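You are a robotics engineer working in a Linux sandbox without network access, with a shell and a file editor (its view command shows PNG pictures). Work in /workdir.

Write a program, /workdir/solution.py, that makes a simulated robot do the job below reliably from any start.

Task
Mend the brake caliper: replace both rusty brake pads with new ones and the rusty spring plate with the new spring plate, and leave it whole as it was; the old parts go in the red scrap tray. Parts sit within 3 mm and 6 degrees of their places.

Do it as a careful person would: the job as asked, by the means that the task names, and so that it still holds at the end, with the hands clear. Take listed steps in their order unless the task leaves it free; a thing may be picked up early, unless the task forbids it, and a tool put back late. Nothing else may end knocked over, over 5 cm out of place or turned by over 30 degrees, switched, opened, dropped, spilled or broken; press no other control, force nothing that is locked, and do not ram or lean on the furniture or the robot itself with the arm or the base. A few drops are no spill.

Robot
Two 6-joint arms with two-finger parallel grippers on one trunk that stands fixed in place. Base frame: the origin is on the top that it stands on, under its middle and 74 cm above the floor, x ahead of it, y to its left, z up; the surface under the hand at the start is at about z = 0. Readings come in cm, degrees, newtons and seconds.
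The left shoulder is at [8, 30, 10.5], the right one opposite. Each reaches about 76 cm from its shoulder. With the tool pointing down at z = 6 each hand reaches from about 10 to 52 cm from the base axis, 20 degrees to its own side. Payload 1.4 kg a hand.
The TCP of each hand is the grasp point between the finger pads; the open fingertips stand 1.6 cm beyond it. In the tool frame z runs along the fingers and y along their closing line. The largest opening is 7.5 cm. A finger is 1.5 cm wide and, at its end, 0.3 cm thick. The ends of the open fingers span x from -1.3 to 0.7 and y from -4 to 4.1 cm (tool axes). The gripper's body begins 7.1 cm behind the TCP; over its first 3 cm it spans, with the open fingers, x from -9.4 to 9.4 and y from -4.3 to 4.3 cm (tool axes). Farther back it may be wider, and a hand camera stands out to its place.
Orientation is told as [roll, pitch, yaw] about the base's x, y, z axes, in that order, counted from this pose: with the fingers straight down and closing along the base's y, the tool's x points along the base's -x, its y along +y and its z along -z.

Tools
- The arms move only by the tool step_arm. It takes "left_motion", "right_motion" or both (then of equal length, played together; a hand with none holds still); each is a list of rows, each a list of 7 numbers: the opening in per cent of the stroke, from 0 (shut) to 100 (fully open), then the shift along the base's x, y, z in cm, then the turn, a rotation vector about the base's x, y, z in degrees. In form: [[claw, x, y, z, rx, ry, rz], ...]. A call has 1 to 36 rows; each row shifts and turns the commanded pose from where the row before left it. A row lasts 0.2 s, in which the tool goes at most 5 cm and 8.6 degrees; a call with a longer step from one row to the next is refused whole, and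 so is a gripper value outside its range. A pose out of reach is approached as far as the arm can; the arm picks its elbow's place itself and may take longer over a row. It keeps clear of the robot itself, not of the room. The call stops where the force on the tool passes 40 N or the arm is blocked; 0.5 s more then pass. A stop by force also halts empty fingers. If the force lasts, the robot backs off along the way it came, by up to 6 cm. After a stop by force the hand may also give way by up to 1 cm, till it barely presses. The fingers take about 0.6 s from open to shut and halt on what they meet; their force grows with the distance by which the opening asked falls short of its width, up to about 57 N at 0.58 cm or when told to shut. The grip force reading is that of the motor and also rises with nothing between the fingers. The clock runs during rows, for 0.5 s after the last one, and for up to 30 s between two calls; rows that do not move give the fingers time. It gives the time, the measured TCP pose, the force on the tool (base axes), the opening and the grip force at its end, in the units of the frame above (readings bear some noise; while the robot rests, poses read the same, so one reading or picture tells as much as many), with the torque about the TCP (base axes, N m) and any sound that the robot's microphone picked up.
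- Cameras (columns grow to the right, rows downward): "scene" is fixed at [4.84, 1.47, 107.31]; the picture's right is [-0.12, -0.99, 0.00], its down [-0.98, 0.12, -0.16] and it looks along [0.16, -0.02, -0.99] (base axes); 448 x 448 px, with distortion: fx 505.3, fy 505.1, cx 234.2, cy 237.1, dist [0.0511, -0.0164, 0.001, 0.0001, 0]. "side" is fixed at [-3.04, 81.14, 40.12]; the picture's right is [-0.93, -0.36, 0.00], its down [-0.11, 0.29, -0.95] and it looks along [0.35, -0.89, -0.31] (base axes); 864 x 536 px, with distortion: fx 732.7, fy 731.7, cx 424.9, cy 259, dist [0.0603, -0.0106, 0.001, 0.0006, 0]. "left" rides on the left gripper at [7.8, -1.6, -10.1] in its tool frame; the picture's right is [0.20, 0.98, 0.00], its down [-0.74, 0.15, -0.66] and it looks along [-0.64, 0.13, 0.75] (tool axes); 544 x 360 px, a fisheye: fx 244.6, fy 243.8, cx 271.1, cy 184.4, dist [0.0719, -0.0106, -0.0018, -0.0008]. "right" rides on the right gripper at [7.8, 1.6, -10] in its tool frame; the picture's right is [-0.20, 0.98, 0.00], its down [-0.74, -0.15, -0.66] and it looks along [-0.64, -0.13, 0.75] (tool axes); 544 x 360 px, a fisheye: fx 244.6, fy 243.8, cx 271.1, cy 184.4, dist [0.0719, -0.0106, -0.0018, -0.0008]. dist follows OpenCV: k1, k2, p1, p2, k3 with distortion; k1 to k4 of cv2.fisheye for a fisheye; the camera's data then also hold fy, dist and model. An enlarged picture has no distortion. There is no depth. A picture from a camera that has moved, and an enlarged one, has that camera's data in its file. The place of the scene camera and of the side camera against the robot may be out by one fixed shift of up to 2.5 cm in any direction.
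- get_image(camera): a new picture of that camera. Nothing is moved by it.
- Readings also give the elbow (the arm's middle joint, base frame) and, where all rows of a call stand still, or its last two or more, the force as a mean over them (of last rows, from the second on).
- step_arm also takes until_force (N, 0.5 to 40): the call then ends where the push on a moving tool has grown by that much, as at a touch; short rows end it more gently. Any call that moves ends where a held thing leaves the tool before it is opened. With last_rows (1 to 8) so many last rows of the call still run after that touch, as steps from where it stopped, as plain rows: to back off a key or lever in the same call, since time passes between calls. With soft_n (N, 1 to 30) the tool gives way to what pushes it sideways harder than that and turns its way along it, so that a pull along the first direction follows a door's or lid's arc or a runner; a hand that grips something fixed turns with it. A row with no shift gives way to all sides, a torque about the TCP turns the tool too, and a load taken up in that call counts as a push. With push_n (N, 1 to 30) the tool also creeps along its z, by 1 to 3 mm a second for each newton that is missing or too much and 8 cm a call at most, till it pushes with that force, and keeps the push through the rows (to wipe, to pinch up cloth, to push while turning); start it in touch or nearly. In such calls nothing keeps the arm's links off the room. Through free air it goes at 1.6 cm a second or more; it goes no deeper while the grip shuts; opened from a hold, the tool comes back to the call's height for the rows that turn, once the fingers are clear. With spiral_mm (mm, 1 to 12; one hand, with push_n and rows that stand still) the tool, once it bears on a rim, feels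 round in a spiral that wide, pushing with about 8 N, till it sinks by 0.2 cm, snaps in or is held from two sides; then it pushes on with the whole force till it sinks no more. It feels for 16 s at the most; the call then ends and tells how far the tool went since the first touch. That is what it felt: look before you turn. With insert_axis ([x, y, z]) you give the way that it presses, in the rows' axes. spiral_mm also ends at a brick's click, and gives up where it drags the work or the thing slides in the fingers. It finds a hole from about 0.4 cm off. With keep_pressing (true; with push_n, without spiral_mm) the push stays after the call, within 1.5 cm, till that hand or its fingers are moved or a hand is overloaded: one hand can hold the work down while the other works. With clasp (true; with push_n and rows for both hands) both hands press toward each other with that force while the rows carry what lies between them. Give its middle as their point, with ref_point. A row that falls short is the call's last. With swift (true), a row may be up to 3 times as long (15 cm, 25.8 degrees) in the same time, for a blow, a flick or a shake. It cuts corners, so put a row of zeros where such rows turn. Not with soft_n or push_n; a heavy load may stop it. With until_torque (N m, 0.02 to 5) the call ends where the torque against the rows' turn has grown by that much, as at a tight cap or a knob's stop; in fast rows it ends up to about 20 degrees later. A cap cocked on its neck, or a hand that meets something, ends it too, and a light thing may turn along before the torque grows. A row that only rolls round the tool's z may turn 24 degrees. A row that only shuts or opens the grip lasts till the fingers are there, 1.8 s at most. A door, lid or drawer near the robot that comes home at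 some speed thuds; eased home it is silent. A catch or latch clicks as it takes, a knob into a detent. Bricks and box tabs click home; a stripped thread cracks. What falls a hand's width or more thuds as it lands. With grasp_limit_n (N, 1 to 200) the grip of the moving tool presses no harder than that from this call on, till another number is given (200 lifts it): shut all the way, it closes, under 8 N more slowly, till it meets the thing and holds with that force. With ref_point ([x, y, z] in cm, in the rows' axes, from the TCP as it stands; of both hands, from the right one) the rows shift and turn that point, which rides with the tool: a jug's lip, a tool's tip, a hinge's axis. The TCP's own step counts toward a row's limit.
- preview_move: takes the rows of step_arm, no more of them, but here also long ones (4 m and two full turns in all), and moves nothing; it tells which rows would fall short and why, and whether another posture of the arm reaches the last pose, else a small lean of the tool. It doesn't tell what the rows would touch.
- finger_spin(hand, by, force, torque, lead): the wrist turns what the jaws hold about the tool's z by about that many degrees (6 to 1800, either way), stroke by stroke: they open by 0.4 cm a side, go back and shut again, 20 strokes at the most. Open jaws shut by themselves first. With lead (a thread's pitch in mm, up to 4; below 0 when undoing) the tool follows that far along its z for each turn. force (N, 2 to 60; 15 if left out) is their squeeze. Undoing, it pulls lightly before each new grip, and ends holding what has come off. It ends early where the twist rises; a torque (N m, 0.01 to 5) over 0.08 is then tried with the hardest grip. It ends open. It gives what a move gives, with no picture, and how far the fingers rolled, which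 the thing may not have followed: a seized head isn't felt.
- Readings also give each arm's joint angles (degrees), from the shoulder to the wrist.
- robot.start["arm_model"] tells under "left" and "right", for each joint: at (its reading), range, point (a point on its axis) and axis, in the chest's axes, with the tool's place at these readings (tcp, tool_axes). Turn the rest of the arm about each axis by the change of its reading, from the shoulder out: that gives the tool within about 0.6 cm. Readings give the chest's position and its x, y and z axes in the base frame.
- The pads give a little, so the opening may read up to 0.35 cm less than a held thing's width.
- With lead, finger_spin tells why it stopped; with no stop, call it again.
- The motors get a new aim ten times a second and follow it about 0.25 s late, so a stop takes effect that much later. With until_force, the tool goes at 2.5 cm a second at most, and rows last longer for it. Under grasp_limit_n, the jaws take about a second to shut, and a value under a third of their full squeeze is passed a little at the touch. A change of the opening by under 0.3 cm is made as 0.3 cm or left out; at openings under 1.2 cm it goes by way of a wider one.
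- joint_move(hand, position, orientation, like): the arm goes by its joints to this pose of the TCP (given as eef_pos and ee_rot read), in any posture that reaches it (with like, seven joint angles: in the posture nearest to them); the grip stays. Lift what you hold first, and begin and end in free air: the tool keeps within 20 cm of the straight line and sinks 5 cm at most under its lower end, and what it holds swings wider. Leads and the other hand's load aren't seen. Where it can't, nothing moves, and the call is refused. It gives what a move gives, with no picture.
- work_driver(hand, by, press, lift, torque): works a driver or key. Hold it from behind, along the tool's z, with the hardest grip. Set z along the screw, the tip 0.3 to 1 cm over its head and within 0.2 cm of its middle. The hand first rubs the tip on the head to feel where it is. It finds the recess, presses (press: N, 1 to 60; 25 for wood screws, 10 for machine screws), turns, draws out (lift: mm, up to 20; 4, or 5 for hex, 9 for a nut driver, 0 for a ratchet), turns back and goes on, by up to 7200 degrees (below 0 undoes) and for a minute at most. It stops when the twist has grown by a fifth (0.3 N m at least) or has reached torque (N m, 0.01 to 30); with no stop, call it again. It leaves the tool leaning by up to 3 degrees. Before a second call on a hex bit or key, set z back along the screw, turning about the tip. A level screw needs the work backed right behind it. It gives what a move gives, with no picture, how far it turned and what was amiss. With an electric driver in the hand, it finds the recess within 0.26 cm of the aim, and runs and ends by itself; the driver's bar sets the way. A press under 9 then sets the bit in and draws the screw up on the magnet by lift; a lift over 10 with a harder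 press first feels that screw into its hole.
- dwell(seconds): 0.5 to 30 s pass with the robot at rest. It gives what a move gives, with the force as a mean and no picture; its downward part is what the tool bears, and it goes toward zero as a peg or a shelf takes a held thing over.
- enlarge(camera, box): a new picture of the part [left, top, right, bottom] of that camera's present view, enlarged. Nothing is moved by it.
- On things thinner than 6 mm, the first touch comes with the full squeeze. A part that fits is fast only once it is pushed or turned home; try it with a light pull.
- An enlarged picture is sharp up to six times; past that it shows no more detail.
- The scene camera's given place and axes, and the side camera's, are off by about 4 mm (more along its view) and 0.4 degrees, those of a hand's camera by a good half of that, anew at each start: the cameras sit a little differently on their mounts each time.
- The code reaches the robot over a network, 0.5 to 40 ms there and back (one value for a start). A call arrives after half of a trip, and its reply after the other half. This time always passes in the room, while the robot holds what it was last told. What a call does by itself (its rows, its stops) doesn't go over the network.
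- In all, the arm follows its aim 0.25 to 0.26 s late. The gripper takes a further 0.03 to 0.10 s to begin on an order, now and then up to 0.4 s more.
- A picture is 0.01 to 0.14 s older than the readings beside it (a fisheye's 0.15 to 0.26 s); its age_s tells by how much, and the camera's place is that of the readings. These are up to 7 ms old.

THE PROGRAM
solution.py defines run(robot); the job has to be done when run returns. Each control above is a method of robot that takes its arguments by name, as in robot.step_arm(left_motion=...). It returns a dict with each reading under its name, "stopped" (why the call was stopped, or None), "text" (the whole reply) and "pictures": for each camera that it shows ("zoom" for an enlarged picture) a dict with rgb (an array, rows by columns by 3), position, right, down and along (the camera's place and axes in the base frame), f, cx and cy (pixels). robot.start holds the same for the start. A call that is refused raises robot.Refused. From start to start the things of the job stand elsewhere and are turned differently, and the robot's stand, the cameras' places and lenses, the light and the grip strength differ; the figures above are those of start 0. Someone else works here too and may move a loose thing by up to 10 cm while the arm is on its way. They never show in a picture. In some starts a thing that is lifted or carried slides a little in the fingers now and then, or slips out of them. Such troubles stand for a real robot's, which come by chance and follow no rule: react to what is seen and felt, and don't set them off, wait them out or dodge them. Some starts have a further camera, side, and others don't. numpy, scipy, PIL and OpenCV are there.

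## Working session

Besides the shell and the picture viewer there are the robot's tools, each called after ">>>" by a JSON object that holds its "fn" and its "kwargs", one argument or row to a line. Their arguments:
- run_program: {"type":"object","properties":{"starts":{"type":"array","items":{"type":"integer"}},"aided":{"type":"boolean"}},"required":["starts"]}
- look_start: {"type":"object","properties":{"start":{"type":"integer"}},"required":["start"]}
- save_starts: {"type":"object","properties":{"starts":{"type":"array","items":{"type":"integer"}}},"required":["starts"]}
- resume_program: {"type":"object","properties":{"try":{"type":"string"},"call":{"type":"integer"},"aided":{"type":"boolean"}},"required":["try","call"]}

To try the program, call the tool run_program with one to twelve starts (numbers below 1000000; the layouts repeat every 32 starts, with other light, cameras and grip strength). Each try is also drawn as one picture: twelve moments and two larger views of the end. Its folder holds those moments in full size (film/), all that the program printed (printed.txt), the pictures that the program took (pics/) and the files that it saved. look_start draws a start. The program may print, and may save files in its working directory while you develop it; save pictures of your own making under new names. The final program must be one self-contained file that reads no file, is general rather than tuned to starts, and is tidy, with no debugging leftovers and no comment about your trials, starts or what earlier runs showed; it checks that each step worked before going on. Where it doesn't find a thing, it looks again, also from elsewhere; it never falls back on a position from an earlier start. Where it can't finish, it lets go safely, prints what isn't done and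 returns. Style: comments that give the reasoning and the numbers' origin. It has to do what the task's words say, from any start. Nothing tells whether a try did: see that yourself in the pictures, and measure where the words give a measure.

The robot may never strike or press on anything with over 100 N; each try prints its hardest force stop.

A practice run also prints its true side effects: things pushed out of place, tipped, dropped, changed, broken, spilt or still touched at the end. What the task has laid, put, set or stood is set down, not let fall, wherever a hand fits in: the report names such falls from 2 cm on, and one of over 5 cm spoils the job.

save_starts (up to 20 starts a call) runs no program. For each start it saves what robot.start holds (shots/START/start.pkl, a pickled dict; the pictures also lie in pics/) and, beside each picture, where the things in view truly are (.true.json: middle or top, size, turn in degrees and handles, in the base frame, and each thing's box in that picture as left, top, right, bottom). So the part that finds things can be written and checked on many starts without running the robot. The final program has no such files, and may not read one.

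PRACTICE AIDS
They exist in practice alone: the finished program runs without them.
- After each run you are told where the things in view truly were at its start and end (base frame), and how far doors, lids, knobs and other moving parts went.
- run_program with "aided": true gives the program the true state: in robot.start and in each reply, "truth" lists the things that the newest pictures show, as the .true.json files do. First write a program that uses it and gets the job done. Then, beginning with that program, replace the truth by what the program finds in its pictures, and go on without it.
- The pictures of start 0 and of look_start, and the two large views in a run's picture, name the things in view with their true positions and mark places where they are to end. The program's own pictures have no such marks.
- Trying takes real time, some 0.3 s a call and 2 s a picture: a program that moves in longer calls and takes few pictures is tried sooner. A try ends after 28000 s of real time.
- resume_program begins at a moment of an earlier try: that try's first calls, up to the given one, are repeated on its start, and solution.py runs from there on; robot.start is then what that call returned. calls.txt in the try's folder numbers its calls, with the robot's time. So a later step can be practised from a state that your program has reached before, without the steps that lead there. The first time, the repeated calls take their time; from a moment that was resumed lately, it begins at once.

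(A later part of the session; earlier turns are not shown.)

```bash
cd /workdir && echo 118; sed -n '/===== fit_pad/,$p' runs/025_start118/log.txt | cut -c1-165 | head -50; echo 115;  grep -v '^    [a-z]' runs/025_start115/log.txt | sed -n '/===== fit_pad/,$p' | cut -c1-140 | head -40; echo 113; grep -v '^    [a-z]' runs/025_start113/log.txt | cut -c1-140 | sed -n '/seek tray/,/remove_pin/p'
```

```text
118
===== fit_pad new pad #218 447s
===== pick new pad   #218 447s
    go        travel T [-20.9    1.73  12.96] e [-0.05  0.09  0.17] [ 0.3 -0.1  0. ] f [1. 5. 2.] w 2.4  #219
  f044_NEW_PAD sight 0.66 770 [-0.06 -0.35  0.18 -0.14  0.02 -0.75]
    settle    glide  T [-21.07   1.96  11.1 ] e [-0.16 -0.01  0.03] [ 0.2 -0.  -0.2] f [-0. -1.  3.] w 2.4  #222
    settle    glide  T [-21.05   2.16  11.09] e [-0.14  0.2   0.01] [ 0.2  0.  -0.1] f [-1. -5. -3.] w 2.4  #223
    settle    glide  T [-20.97   1.99  11.08] e [-0.06  0.03  0.  ] [ 0.1 -0.  -0. ] f [-0.  6.  2.] w 2.4  #224
    close_on  push   T [-20.98   1.86   9.66] e [-0.04 -0.12 -0.12] [-0.5 -0.1  0.1] f [-0. -0.  2.] w 2.4  #225
    close_on  push   T [-20.9    1.92   8.36] e [ 0.01 -0.04 -0.12] [-0.4 -0.  -0.2] f [-0. -0.  3.] w 2.4  #226
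    pick      rise   H [-21.26   2.49   0.99] e [ 0.06  0.03 -0.13] [ 0.  -0.  -0.1] f [-1.  0. -7.] w 0.49  #228
    pick      rise   H [-21.3    2.46   1.84] e [ 0.01 -0.01 -0.03] [ 0.1 -0.1 -0. ] f [ 1.  0. -7.] w 0.49  #229
    pick      rise   H [-21.26   2.45   2.51] e [ 0.06 -0.02 -0.12] [ 0.1  0.  -0.1] f [-0.  1. -7.] w 0.49  #230
    pick      rise   H [-21.34   2.68   3.46] e [-0.04  0.19  0.09] [ 0.3 -0.1  0.1] f [ 1. -5. -6.] w 0.49  #231
===== set_down  #231 461s
    go        travel H [  8.94 -16.39   2.84] e [ 0.09 -0.18 -0.16] [ 0.4 -0.7  0.1] f [ 8.  2. -1.] w 0.49  #233
  f045_NEW_PAD sight_held 0.59 644 [ 0.02 -0.06  0.12 -0.52 -0.07 -0.11]
    settle    glide  H [  8.75 -16.37   0.96] e [-0.03 -0.09 -0.09] [-0.1 -0.2  0. ] f [-1.  0. -0.] w 0.49  #236
    set_down  push   H [  8.93 -16.36   0.42] e [ 0.16 -0.08 -0.13] [-0.1 -0.2 -0.1] f [-2. -0. -1.] w 0.49  #237
    set_down  push   H [  9.05 -16.37   0.09] e [ 0.26 -0.09  0.04] [-0.1 -0.3 -0.1] f [-1. -1.  0.] w 0.49  #238
    let_go    glide  T [  9.44 -16.75  12.7 ] e [ 0.03 -0.13 -0.16] [-0.   0.  -0.2] f [ 0.  0. -4.] w 1.89  #240
  f046_NEW_PAD sight 0.62 714 [-0.32  0.25 -0.02 -0.33  0.03  0.07]
===== pick new pad   #242 483s
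TROUBLE no free way was found @g,pick,go,route #242
===== withdraw #242 484s
    withdraw  rise   T [  9.4  -16.76  13.58] e [0.07 0.03 0.02] [-0.1  0.1 -0.1] f [-2. -0. -1.] w 2.38  #243
    withdraw  rise   T [  9.42 -16.7   14.26] e [ 0.08  0.09 -0.05] [-0.  -0.2  0. ] f [-4.  1. -3.] w 2.38  #244
    withdraw  rise   T [  9.37 -17.15  14.99] e [ 0.03 -0.36 -0.08] [-1.1  0.1 -0.4] f [7. 1. 3.] w 2.38  #245
    withdraw  rise   T [  9.44 -16.51  15.93] e [0.1  0.29 0.12] [ 1.2 -0.2  0.4] f [-6. -0. -4.] w 2.38  #246
TROUBLE a pose is out of reach @g,withdraw,rise,angles #246
===== stand_back #246 488s
    go        travel T [-41.2  -11.77  28.18] e [-0.31 -0.09  0.18] [ 0.2 -0.3 -0.2] f [-1.  2.  4.] w 2.38  #247
115
===== fit_pad new pad #217 466s
===== pick new pad   #217 466s
  f045_NEW_PAD sight 0.61 820 [ 0.06 -0.13 -0.02  0.27  0.27 -0.18]
===== set_down  #228 480s
  f046_NEW_PAD sight_held 0.47 680 [ 0.03 -0.15  0.03 -1.   -0.   -0.08]
  f047_NEW_PAD sight 0.50 762 [ 0.01 -0.01  0.01 -0.53  0.26 -0.12]
===== pick new pad   #241 504s
  f048_NEW_PAD sight 0.53 662 [-0.07  0.17  0.01  0.76 -0.2   0.08]
  f049_CALIPER sight_caliper 0.52 750 [-0.1   0.03 -0.03 -0.02  0.12  0.19]
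  f050_NEW_PAD sight_held 0.54 495 [-0.04  0.12  0.11  0.54  0.09 -0.11]
  f051_NEW_PAD sight_held 0.55 497 [ -0.04  -1.85   0.31 -15.42   0.09  -0.12]
  f052_NEW_PAD sight_lodged 0.61 286 [ 0.08 -0.02  0.04 -0.04 -0.14 -0.04]
===== fit_pad new pad #284 551s
===== pick new pad   #284 551s
  f053_NEW_PAD sight 0.61 657 [ 0.01  0.18 -0.03  0.2  -0.28 -0.45]
===== set_down  #295 560s
  f054_NEW_PAD sight_held 0.41 499 [-0.04  0.04  0.1   0.5   0.   -0.1 ]
  f055_NEW_PAD sight 0.50 632 [ 0.03  0.4  -0.1   0.58 -0.46  0.44]
===== pick new pad   #306 580s
  f056_NEW_PAD sight 0.50 642 [ 0.02  0.01 -0.01  0.04 -0.07 -0.11]
===== set_down  #319 590s
  f057_NEW_PAD sight_held 0.42 497 [-0.04 -0.    0.17  0.63 -0.01 -0.11]
  f058_NEW_PAD sight 0.49 634 [ 0.09  0.34 -0.09  0.58 -0.47  0.42]
===== pick new pad   #329 601s
  f059_NEW_PAD sight 0.49 658 [ 0.03 -0.06 -0.02  0.07 -0.12 -0.04]
===== set_down  #340 609s
  f060_NEW_PAD sight_held 0.41 496 [-0.04  0.01  0.16  0.6   0.   -0.13]
  f061_NEW_PAD sight 0.51 633 [-0.19  0.15 -0.08  0.57 -0.49 -0.44]
TROUBLE the new pad could not be turned right @g,fit_pad,take_up,fetch #350
===== withdraw #350 619s
===== relocate new pad #358 623s
  f062_NEW_PAD sight 0.57 588 [-0.01 -0.16  0.11 -0.22  0.26  0.05]
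  -> [('new pad', [14.8, 6.5, 0.0], 110)] [[-0.4, -0.2, -1.5], [-0.2, -0.6, -1.4]]
===== fit_pad new pad #361 627s
===== pick new pad   #361 627s
  f063_NEW_PAD sight 0.57 753 [-0.02 -0.13 -0.1  -0.08  0.24  0.41]
  f064_CALIPER sight_caliper 0.53 693 [ 0.03  0.02 -0.02 -0.12 -0.07  0.01]
  f065_NEW_PAD sight_held 0.53 647 [ 0.05  0.03  0.06 -0.41 -0.13 -0.06]
  f066_NEW_PAD sight_lodged 0.54 395 [-0.07  0.07  0.04 -0.05  0.62 -0.2 ]
===== fit_spring new spring plate #397 669s
113
===== seek tray pad holder new spring plate #42 158s
  f016_view
  f017_TRAY SWEEP scene [ 63.5 -41.5] 0.58 638 [ 62.7  -42.14  -0.01] yaw 135 tilt 1 39.9s
     bareness 0.76
  f018_NEW_SPRING SWEEP scene [15.5  4.5] 0.76 361 [14.27  4.98 -0.06] yaw -68 tilt 0 19.7s
     bareness 0.82
  f019_view
  f020_HOLDER SWEEP side [26.5 54.5] 0.15 620 [13.6  77.69 -0.13] yaw -87 tilt 0 11.7s
  f021_HOLDER SWEEP side [50. -4.] 0.14 573 [56.29 -8.7  -0.04] yaw -86 tilt 0 7.6s
  f022_HOLDER SWEEP side [42. 64.] 0.11 661 [42.98 56.28 -0.06] yaw -51 tilt 0 8.1s
  f023_view
  f024_HOLDER SWEEP hand [ 18.  -14.5] 0.60 444 [ 16.01 -13.7   -0.2 ] yaw 103 tilt 0 2.7s
  f025_view
  f026_HOLDER SWEEP hand [ 17.5 -15. ] 0.53 358 [ 15.84 -13.7    0.04] yaw -76 tilt 0 2.0s
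     bareness 0.82
  -> [('tray', [62.7, -42.1, -0.0], 135), ('pad holder', [15.8, -13.7, 0.0], -76), ('new spring plate', [14.3, 5.0, -0.1], -68)] [[-0.1, 0.6
===== remove_pin pin #58 286s
```

```bash
cd /workdir && ls && wc -l src/*.py dev/dbg.py && cat dev/mk.sh
```

```text
__pycache__
dev
pics
runs
shots
solution.py
src
start0
   95 src/a_geom.py
  110 src/b_cam.py
  102 src/c_shape.py
   93 src/d_parts.py
   95 src/d_things.py
  149 src/e_track.py
   65 src/f_chain.py
  214 src/g_arm.py
  152 src/h_plan.py
   70 src/i_find.py
  175 src/i_sight.py
  126 src/j_hand.py
  310 src/k_job.py
   97 dev/dbg.py
 1853 total
#!/bin/bash
cd /workdir; cat "$@" > solution.py; python3 -m py_compile solution.py
```

```bash
cd /workdir && cat src/j_hand.py src/k_job.py
```

```text
# ---------------------------------------------------------------------------
# Taking hold, setting down and letting go
# ---------------------------------------------------------------------------

def first(options, what):
    for option in options:
        return option
    raise Trouble(f"there is no room to {what}")


class Hand(Eyes):
    def at(self, T):
        """The tool's pose that has the held thing at T."""
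        return T @ inv(self.plan.grip)

    def held_pose(self):
        return self.arm.T @ self.plan.grip

    def close_on(self, thing, grasp, way):
        """Come in to a grasp from the shift 'way' off it, and shut."""
        arm, goal = self.arm, thing.T @ grasp.T
        arm.settle(pose(way) @ goal, 0.12)
        if not arm.push(arm.T, goal[:3, 3] - arm.T[:3, 3], 1.5, 0.4):
            raise Trouble(f"the fingers met something at the {thing.name}")
        arm.jaws(0)
        if not grasp.thickness - 0.35 < arm.width < grasp.thickness + 0.15:  # the finger pads give a little
            arm.jaws(grasp.opening)
            raise Trouble(f"the fingers missed the {thing.name}")
        # Shutting centres the thing and lays its faces on the fingers; the rest of the miss stays.
        off = gap(np.eye(4), inv(arm.T) @ goal) * (1, 0, 1, 0, 1, 0)
        self.plan.held, self.plan.grip = thing, twist(off) @ inv(grasp.T)
        arm.burden = thing.weight, apply(self.plan.grip, thing.shape.middle)
        thing.put(self.held_pose())

    def let_go(self, opening, way):
        """Open and draw back by the shift 'way'."""
        self.plan.held, self.arm.burden = None, (0.0, np.zeros(3))
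        self.arm.jaws(opening)
        self.arm.glide(self.plan.eased(pose(way) @ self.arm.T))

    def rise(self, height):
        """Straight up, feeling for a catch; where the wrist must tip, it does so in the plane of the caliper's pads."""
        start, n = self.arm.T, int(np.ceil(height / 0.8))
        for k in range(1, n + 1):
            goal = self.plan.eased(move(z=height * k / n) @ start, axis=self.caliper.T[:3, 0])
            self.arm.play([self.arm.angles(goal)])
            if goal[2, 3] - self.arm.T[2, 3] > 0.7:
                raise Trouble("the hand is caught")

    # -- on the bench

    def holds(self, thing, T, options):
        """Those of the grasps by which the thing can be taken from pose T, each with the twin of T that it needs."""
        for grasp, twin in itertools.product(options, thing.twins):
            goal = T @ twin @ grasp.T
            if goal[2, 2] < -0.6 and self.plan.allows([goal, move(z=2.6) @ goal], grasp.opening, [thing]):
                yield T @ twin, grasp

    def pick(self, thing, T, grasp):
        self.arm.opening = grasp.opening
        thing.put(T, thing.carrier)
        self.plan.go(self.plan.eased(move(z=4.5) @ T @ grasp.T))
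        if not self.sight(thing, 1.0):
            raise Trouble(f"the {thing.name} is not where it was")
        self.close_on(thing, grasp, 2.6 * UP)
        self.rise(3)

    def clearings(self, thing):
        """Places within easy reach where the bench is bare, also beyond them, where the hand overhangs; the best first."""
        base, share, obstacles = self.arm.real.base[:2], mean_over(self.bare, 13), self.plan.obstacles(thing)

        def merit(p):
            room = distance(np.array([(*p, 1)]), np.zeros(1), obstacles, 11)
            return room + 20 * share[cell_of(p)] + 12 * share[cell_of(p + 11 * unit(p - base))] - 0.05 * norm(p - self.caliper.T[:2, 3])

        spots = [p for p in GRID[::6, ::6].reshape(-1, 2) if abs(norm(p - base) - 30) < 6 and share[cell_of(p)] > 0.8]
        return sorted(spots, key=merit, reverse=True)

    def places(self, thing, grip, rest, wanted):
        """Where the thing, held so, can be set down in that resting pose, and then be taken by a wanted grasp."""
        upright = rest @ inv(grip)
        if upright[2, 2] > -0.6:
            return
        for spot in self.clearings(thing)[:8]:
            facing = self.plan.bearing(spot) - np.degrees(np.arctan2(-upright[1, 0], -upright[0, 0]))
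            for more in (0, 30, -30, 60, -60, 90, -90, 120, -120, 150, -150, 180):
                T = flat(*spot, facing + more) @ rest
                poses = [move(z=z) @ T @ inv(grip) for z in (0.5, 3)]
                if (self.plan.allows(poses, 4, [thing], apply(grip, thing.points), margin=6)
                        and (not wanted or any(True for _ in self.holds(thing, T, wanted)))):
                    yield T

    def set_down(self, place):
        arm, thing = self.arm, self.plan.held
        self.plan.go(move(z=3) @ self.at(place))
        self.sight_held()
        goal = self.at(place)
        goal = move(z=max(0.15 - apply(goal, FINGER_POINTS[0])[:, 2].min(), 0.05)) @ goal
        arm.settle(move(z=1) @ goal, 0.15)
        arm.push(move(z=1) @ goal, -UP, 0.5, 0.4)
        thing.put(place)
        self.let_go(arm.width + 1.4, 5 * UP)
        if not self.sight(thing, 1.5):
            raise Trouble(f"the {thing.name} did not stay where it was put")

    def lay_down(self, wanted=()):
        thing = self.plan.held
        self.set_down(first((T for rest in thing.rests for T in self.places(thing, self.plan.grip, rest, wanted)),
                            f"lay the {thing.name} down"))

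    def fetch(self, thing, wanted):
        """Take a thing up by a wanted grasp; where none can be had, set the thing down in a handier way first."""
        for _ in range(3):
            for T, grasp in self.holds(thing, thing.T, wanted):
                return self.pick(thing, T, grasp)
            now = np.argmax([rest[2, :3] @ (thing.T @ twin)[2, :3] for rest in thing.rests for twin in thing.twins])
            handier = thing.rests[:max(now // len(thing.twins), 1)]
            T, grasp, place = first(((T, grasp, place) for rest in handier
                                     for T, grasp in self.holds(thing, thing.T, thing.makeshift)
                                     for place in self.places(thing, inv(grasp.T), rest, wanted if rest is handier[0] else ())),
                                    f"reach the {thing.name}")
            self.pick(thing, T, grasp)
            self.set_down(place)
        raise Trouble(f"the {thing.name} could not be turned right")




# ---------------------------------------------------------------------------
# The steps of the job. Each can be begun again from wherever a try left its part.
# ---------------------------------------------------------------------------

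ROLLS = (0, 10, -10, 20, -20, 30, -30)  # a pin is round, so the hand may stand at any of these turns about it
PIN_WAY = (move(), move(0.5, 0, 5), move(11))  # a pin that the hand holds: home, from above, and drawn out


class Job(Hand):

    # -- parts in the caliper

    def seat(self, part):
        return self.caliper.T @ part.seat

    def sight_lodged(self, part):
        """Set right the place of a part that is in its seat or on its way out of it; tells whether it is there."""
        seat, out = self.seat(part), part.way_out
        part.put(seat @ pose(out / 2))
        pic, fits = self.picture(part, 0.5 + norm(out) / 3), []
        sizes = [0.5, 0.05, 0.05, 0.5, 0.5, 0.5] if part.shape is PIN else [0.15, 0.15, 0.4, 1.5, 1.5, 1.5]
        for shift in np.linspace(0 * out, out, int(norm(out)) + 1):
            fits.append(self.fit(pic, part, 0.5, doubt(sizes, pose(part.shape.middle)), seat @ pose(shift)))
            if fits[0].score > 0.45:
                break
        fit = max(fits, key=lambda f: f.score)
        part.put(fit.T if fit.score > SEEN else seat, self.caliper)
        return fit.score > SEEN

    def is_home(self, part):
        """By the task's 0.3 cm and 6 degrees."""
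        if part.carrier is not self.caliper:
            return False
        off = gap(part.seat @ pose(part.shape.middle), part.offset @ pose(part.shape.middle))
        return norm(off[:3]) < 0.3 and norm(off[3:]) < 6

    def suited(self, part):
        """The grasps with which the arm reaches all along a part's way in and out."""
        ends = self.seat(part), pose(part.way_out) @ self.seat(part)
        return [g for g in part.proper if self.plan.allows([T @ g.T for T in ends], g.opening, self.things, margin=4)]

    def take_up(self, part, wanted):
        """Get a pad or a spring plate into the hand, out of the caliper or from the bench."""
        if part.carrier is self.caliper:
            grasp = first(self.suited(part), f"reach the {part.name}")
            self.arm.opening = grasp.opening
            self.plan.go(self.plan.eased(move(z=4.5) @ part.T @ grasp.T))
            self.sight_caliper()
            self.close_on(part, grasp, 2.6 * UP)
            self.rise(max(part.way_out[2], 5.5))
        elif self.plan.held is not part:
            self.fetch(part, wanted)

    def leave(self, part, opening, way):
        """Let go of a part that has gone into its seat, and see that it sits there."""
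        if apply(inv(self.seat(part)), self.held_pose()[:3, 3]) @ unit(part.way_out) > 0.7:
            raise Trouble(f"the {part.name} did not go all the way in")
        part.put(self.seat(part), self.caliper)
        self.let_go(opening, way)
        if not (self.sight_lodged(part) and self.is_home(part)):
            raise Trouble(f"the {part.name} does not sit right")

    def fit_pad(self, pad):
        arm, plan = self.arm, self.plan
        self.take_up(pad, self.suited(pad))
        plan.go(self.at(self.seat(pad) @ move(-0.6, 0, 7.4)))
        self.sight_caliper()
        self.sight_held()
        seat = self.seat(pad)
        # In between the bridges, well clear of the wall; then along the wall past the disc's top; then down freely.
        start = self.at(seat @ move(-0.6, 0, 7.0))
        arm.settle(start, 0.1, apply(plan.grip, (0, 0, 0)))
        if not arm.push(start, -2.5 * UP, 0.5, 0.35):
            raise Trouble("a new pad caught on a bridge")
        arm.push(self.at(seat @ move(-0.6, 0, 4.5)), 0.85 * seat[:3, 0], 0.45, 1.0)
        if not arm.push(self.at(seat @ move(0.25, 0, 4.5)), -1.8 * UP, 0.6, 0.4):
            raise Trouble("a new pad caught on the disc")
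        arm.push(self.at(seat @ move(-0.1, 0, 2.7)), -2.8 * UP, 0.6, 0.4)
        self.leave(pad, 2.4, 4.5 * UP)

    def fit_spring(self, spring):
        arm, plan = self.arm, self.plan
        self.take_up(spring, self.suited(spring))

        def over(x, z, roll):
            T = self.seat(spring) @ move(x, 0, z)
            return plan.eased(self.at(T @ turn(y=roll)), T[:3, 3], self.caliper.T[:3, 0])

        plan.go(over(0.35, 5.8, -14))
        self.sight_caliper()
        self.sight_held()
        # It has 0.1 cm of play between the pads' tabs. So it is rolled, goes in with its low side first,
        # and is laid against that tab before the high side follows.
        arm.settle(over(0.35, 5.4, -14), 0.1, apply(plan.grip, (0, 0, 0)))
        for x, z, roll in [(0.35, 4.9, -14), (0.35, 4.35, -14), (0, 4.35, -14), (-0.35, 4.35, -14), (-0.35, 3.85, -14),
                           (-0.3, 3.35, -14), (-0.1, 2.8, -7), (0, 2.2, 0), (0, 1.6, 0), (0, 1.1, 0), (0, 0.5, 0), (0, -0.1, 0)]:
            goal = over(x, z, roll)
            arm.play([arm.angles(goal)])
            if arm.T[2, 3] - goal[2, 3] > 0.4 and z > 0:
                raise Trouble("the new spring plate caught")
        self.leave(spring, 2.8, 5 * UP)

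    # -- pins

    def grip_pin(self, pin):
        """Take hold of the head of a pin that is in the caliper."""
        T, grasp = first(((T, g) for g in pin.pulling for T in (pin.T @ turn(x=roll) for roll in ROLLS)
                          if self.plan.allows([pose(self.seat(pin)[:3, 3], T[:3, :3]) @ M @ g.T for M in PIN_WAY],
                                              g.opening, [pin], room=0.1, margin=10)), "reach a pin")
        pin.put(T, self.caliper)
        self.arm.opening = grasp.opening
        self.plan.go(T @ PIN_WAY[1] @ grasp.T)
        self.sight_caliper()
        self.close_on(pin, grasp, T[:3, :3] @ (0.2, 0, 2.0))

    def pin_out(self, pin):
        """By how much the held pin stands out of its seat."""
        return apply(inv(self.seat(pin)), self.held_pose()[:3, 3])[0]

    def remove_pin(self, pin):
        arm, out = self.arm, self.caliper.T[:3, 0]
        if pin.carrier is self.caliper:
            self.grip_pin(pin)
            start, left = arm.T, SHAFT - self.pin_out(pin)
            # It is tight over its first 4 cm.
            arm.drive(start[:3, :3], (0, 0, 0.7), out, left - 4, 6.0)
            if self.pin_out(pin) < 3:
                raise Trouble("a pin is stuck")
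            arm.glide(pose((left + 2) * out) @ start)
        if self.plan.held:
            self.sight_held()
            self.lay_down(pin.proper)

    def thread_pin(self, pin):
        """Bring the held pin's tip into its hole."""
        arm, plan = self.arm, self.plan
        roll = first((M for M in (turn(x=roll) for roll in ROLLS)
                      if plan.allows([self.at(self.seat(pin) @ M @ N) for N in PIN_WAY], 3, room=0.05, margin=10)),
                     "put a pin in")
        # The hole is hidden once the pin is in line with it, so the last look is from above.
        plan.go(self.at(self.seat(pin) @ roll @ move(3, 0, 5)))
        self.sight_caliper()
        seat = self.seat(pin) @ roll
        arm.glide(self.at(seat @ move(SHAFT + 2, 0, 3)), self.at(seat @ move(SHAFT + 1.5)))
        for aside, up in [(0, 0), (0, 0.35), (0, -0.35), (0.3, 0), (-0.3, 0), (0, 0.7), (0, -0.7)]:
            start = self.at(seat @ move(SHAFT + 0.7, aside, up))
            arm.settle(start, 0.1, apply(plan.grip, (-SHAFT, 0, 0)))
            if arm.push(start, -2.4 * seat[:3, 0], 0.6, 0.6):
                arm.push(self.at(seat @ move(SHAFT - 1.7)), (1.7 - SHAFT) * seat[:3, 0], 0.7, 0.9)
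                return seat[:3, :3]
        arm.glide(self.at(seat @ move(SHAFT + 1.5)))
        self.lay_down(pin.proper)
        raise Trouble("a pin did not find its hole")

    def fit_pin(self, pin):
        arm, inward = self.arm, -self.caliper.T[:3, 0]
        if pin.carrier is self.caliper:
            self.grip_pin(pin)
            axes = pin.T[:3, :3]
        else:
            self.take_up(pin, pin.proper)
            axes = self.thread_pin(pin)
        R, point = axes @ self.plan.grip[:3, :3].T, apply(self.plan.grip, (1.4, 0, 0))
        _, force = arm.drive(R, point, inward, self.pin_out(pin) + 0.5, 6.0)
        # Stay on it for a moment, then ease off, so that the hand does not spring forward when it opens.
        for share in (0.85, 0.85, 0.1):
            arm.bear(R, share * force * inward, point)
        self.leave(pin, 3.0, axes @ (0.5, 0, 5))

    # -- the old parts

    def berths(self, part, opening):
        """Ways to lay the held part in the tray: its poses as it is let go and as it comes to lie.

        The pads go to the far wall, where the tipped hand clears the rim, and the spring plate to the near one.
        """
        tray, base, is_pad, options = self.bench.tray, self.arm.real.base[:2], isinstance(part, Pad), []
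        obstacles, inside = self.plan.obstacles(tray), np.subtract(TRAY_INSIDE, 0.7)
        for yaw, rest, tip in itertools.product(range(0, 360, 15), part.rests[is_pad:], part.tips):
            end = move(z=TRAY_FLOOR) @ turn(z=yaw) @ rest
            start, P = resting(part.shape, end @ turn(y=tip), TRAY_FLOOR + 0.05), apply(end, part.shape.corners)[:, :2]
            pointing = (tray.T @ self.at(start))[:3, 2]
            if pointing[2] < -0.5 and pointing[:2] @ unit(tray.T[:2, 3] - base) > 0.1:
                for spot in itertools.product(*np.linspace(-inside - P.min(0), inside - P.max(0), 8).T):
                    M = tray.T @ move(*spot)
                    cost = 0.2 * abs((yaw + 45) % 90 - 45) + abs(tip) + norm(M[:2, 3] - base) * (-1 if is_pad else 1)
                    options.append((cost, len(options), M @ start, M @ end))
        for _, _, start, end in sorted(options):
            goal, P = self.at(start), apply(end, part.points)
            if (goal[:2, 2] @ unit(goal[:2, 3] - base) > 0.2 and distance(P, np.zeros(len(P)), obstacles, 0.5) >= 0.5
                    and self.plan.allows([goal, move(z=4) @ goal], opening, room=0.4, margin=8)):
                yield inv(tray.T) @ start, inv(tray.T) @ end

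    def scrap(self, part):
        arm, tray = self.arm, self.bench.tray
        if part.carrier is tray:
            return
        self.take_up(part, part.proper + part.makeshift)
        opening = STROKE if isinstance(part, Pad) else 3.5  # the pad's tab falls past the lower finger
        start, end = first(self.berths(part, opening), "lay a part in the tray")
        self.plan.go(move(z=4) @ self.at(tray.T @ start))
        if not self.sight(tray, 1.0):
            self.seek(tray)
            raise Trouble("the tray is not where it was")
        self.sight_held()
        above = move(z=1.5) @ self.at(tray.T @ start)
        arm.settle(above, 0.25)
        arm.push(above, -1.5 * UP, 0.5, 0.4)
        part.put(tray.T @ end, tray)
        self.let_go(opening, -3.5 * arm.T[:3, 2] + 1.5 * UP)
        if not self.sight(part, 2.0):
            raise Trouble(f"the {part.name} is not where it was laid")

    # -- after trouble

    def withdraw(self):
        """Get the hand out into free air, with the part if that is still in it and comes along."""
        arm, plan, part = self.arm, self.plan, self.plan.held
        if part:
            part.put(self.held_pose())
            width = arm.width
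            arm.glide(arm.T, rest=2)
            in_hole = part.shape is PIN and norm(apply(inv(self.seat(part)), part.T[:3, 3])[1:]) < 1 and self.pin_out(part) < SHAFT
            if arm.width < 0.15 or in_hole:
                return self.let_go(width + 1.8, 5 * UP)
        self.rise(max(0, min(6, 21 - arm.T[2, 3])))

    def relocate(self, thing):
        """Find a thing again: in its seat, where it was, near there, or anywhere on the bench."""
        bench = self.bench
        if thing.carrier is bench.holder:
            self.relocate(bench.holder)
        spot, fit = thing.middle(), None
        view = self.plan.vantage(spot * (1, 1, 0) + 3 * UP, 15)
        if view is not None:
            self.plan.go(view)
            if self.sight(thing, 1.5) and thing.carrier is not self.caliper:
                return
            if thing.seat is not None and norm((spot - self.caliper.middle())[:2]) < 13 and self.sight_lodged(thing):
                return
            fit = self.sweep_at(self.arm, thing, spot[:2], 10)
        if fit:
            thing.put(fit.T)
        else:
            self.seek(thing)
        if thing in bench.old and (np.abs(apply(inv(bench.tray.T), thing.middle())[:2]) < TRAY_INSIDE).all():
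            thing.put(thing.T, bench.tray)

    def persist(self, step, part, tries=5):
        for left in reversed(range(tries)):
            try:
                return step(part)
            except Trouble:
                if not left:
                    raise
            self.withdraw()
            if self.plan.held is not part:
                self.relocate(part)

    def stand_back(self):
        """Lay down what is still in the hand, and get clear."""
        with contextlib.suppress(Trouble):
            if self.plan.held:
                self.withdraw()
        with contextlib.suppress(Trouble):
            if self.plan.held:
                self.lay_down()
        with contextlib.suppress(Trouble):
            self.park()


def begin(robot, bench):
    """Get both arms out of the view, find the caliper, and give the work to the arm that is nearer to it."""
    left, right = Job(robot, "left", bench), Job(robot, "right", bench)
    for job in (left, right):
        job.arm.glide(job.lookout(0, 0), pace=2.5)
        job.park()
    for job, other in ((left, right), (right, left)):
        job.plan.fixed.append((arm_shape(other.arm), np.eye(4)))
    for job in (left, right):
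        if bench.caliper.T is None:
            with contextlib.suppress(Trouble):
                job.seek(bench.caliper)
            job.park()
    if bench.caliper.T is None:
        raise Trouble("not found: caliper")
    return min((left, right), key=lambda job: norm(job.arm.real.base - bench.caliper.middle()))


def run(robot):
    bench, job = Bench(), None
    steps = ([("take out", Job.remove_pin, pin) for pin in bench.pins]
             + [("scrap", Job.scrap, part) for part in bench.old]
             + [("fit", Job.fit_pad, pad) for pad in bench.pads] + [("fit", Job.fit_spring, bench.spring)]
             + [("put back", Job.fit_pin, pin) for pin in bench.pins])
    try:
        job = begin(robot, bench)
        job.calibrate()
        job.seek(bench.tray, bench.holder, bench.spring, least=len(job.stands) + 2)
        while steps:
            _, step, part = steps[0]
            job.persist(step.__get__(job), part)
            steps.pop(0)
        print("The caliper is mended, and the old parts are in the tray.")
    except (Trouble, robot.Refused) as trouble:
        print(f"Gave up: {trouble}. Not done: " + ", ".join(f"{verb} a {part.name}" for verb, _, part in steps) + ".")
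    if job:
        job.stand_back()
```

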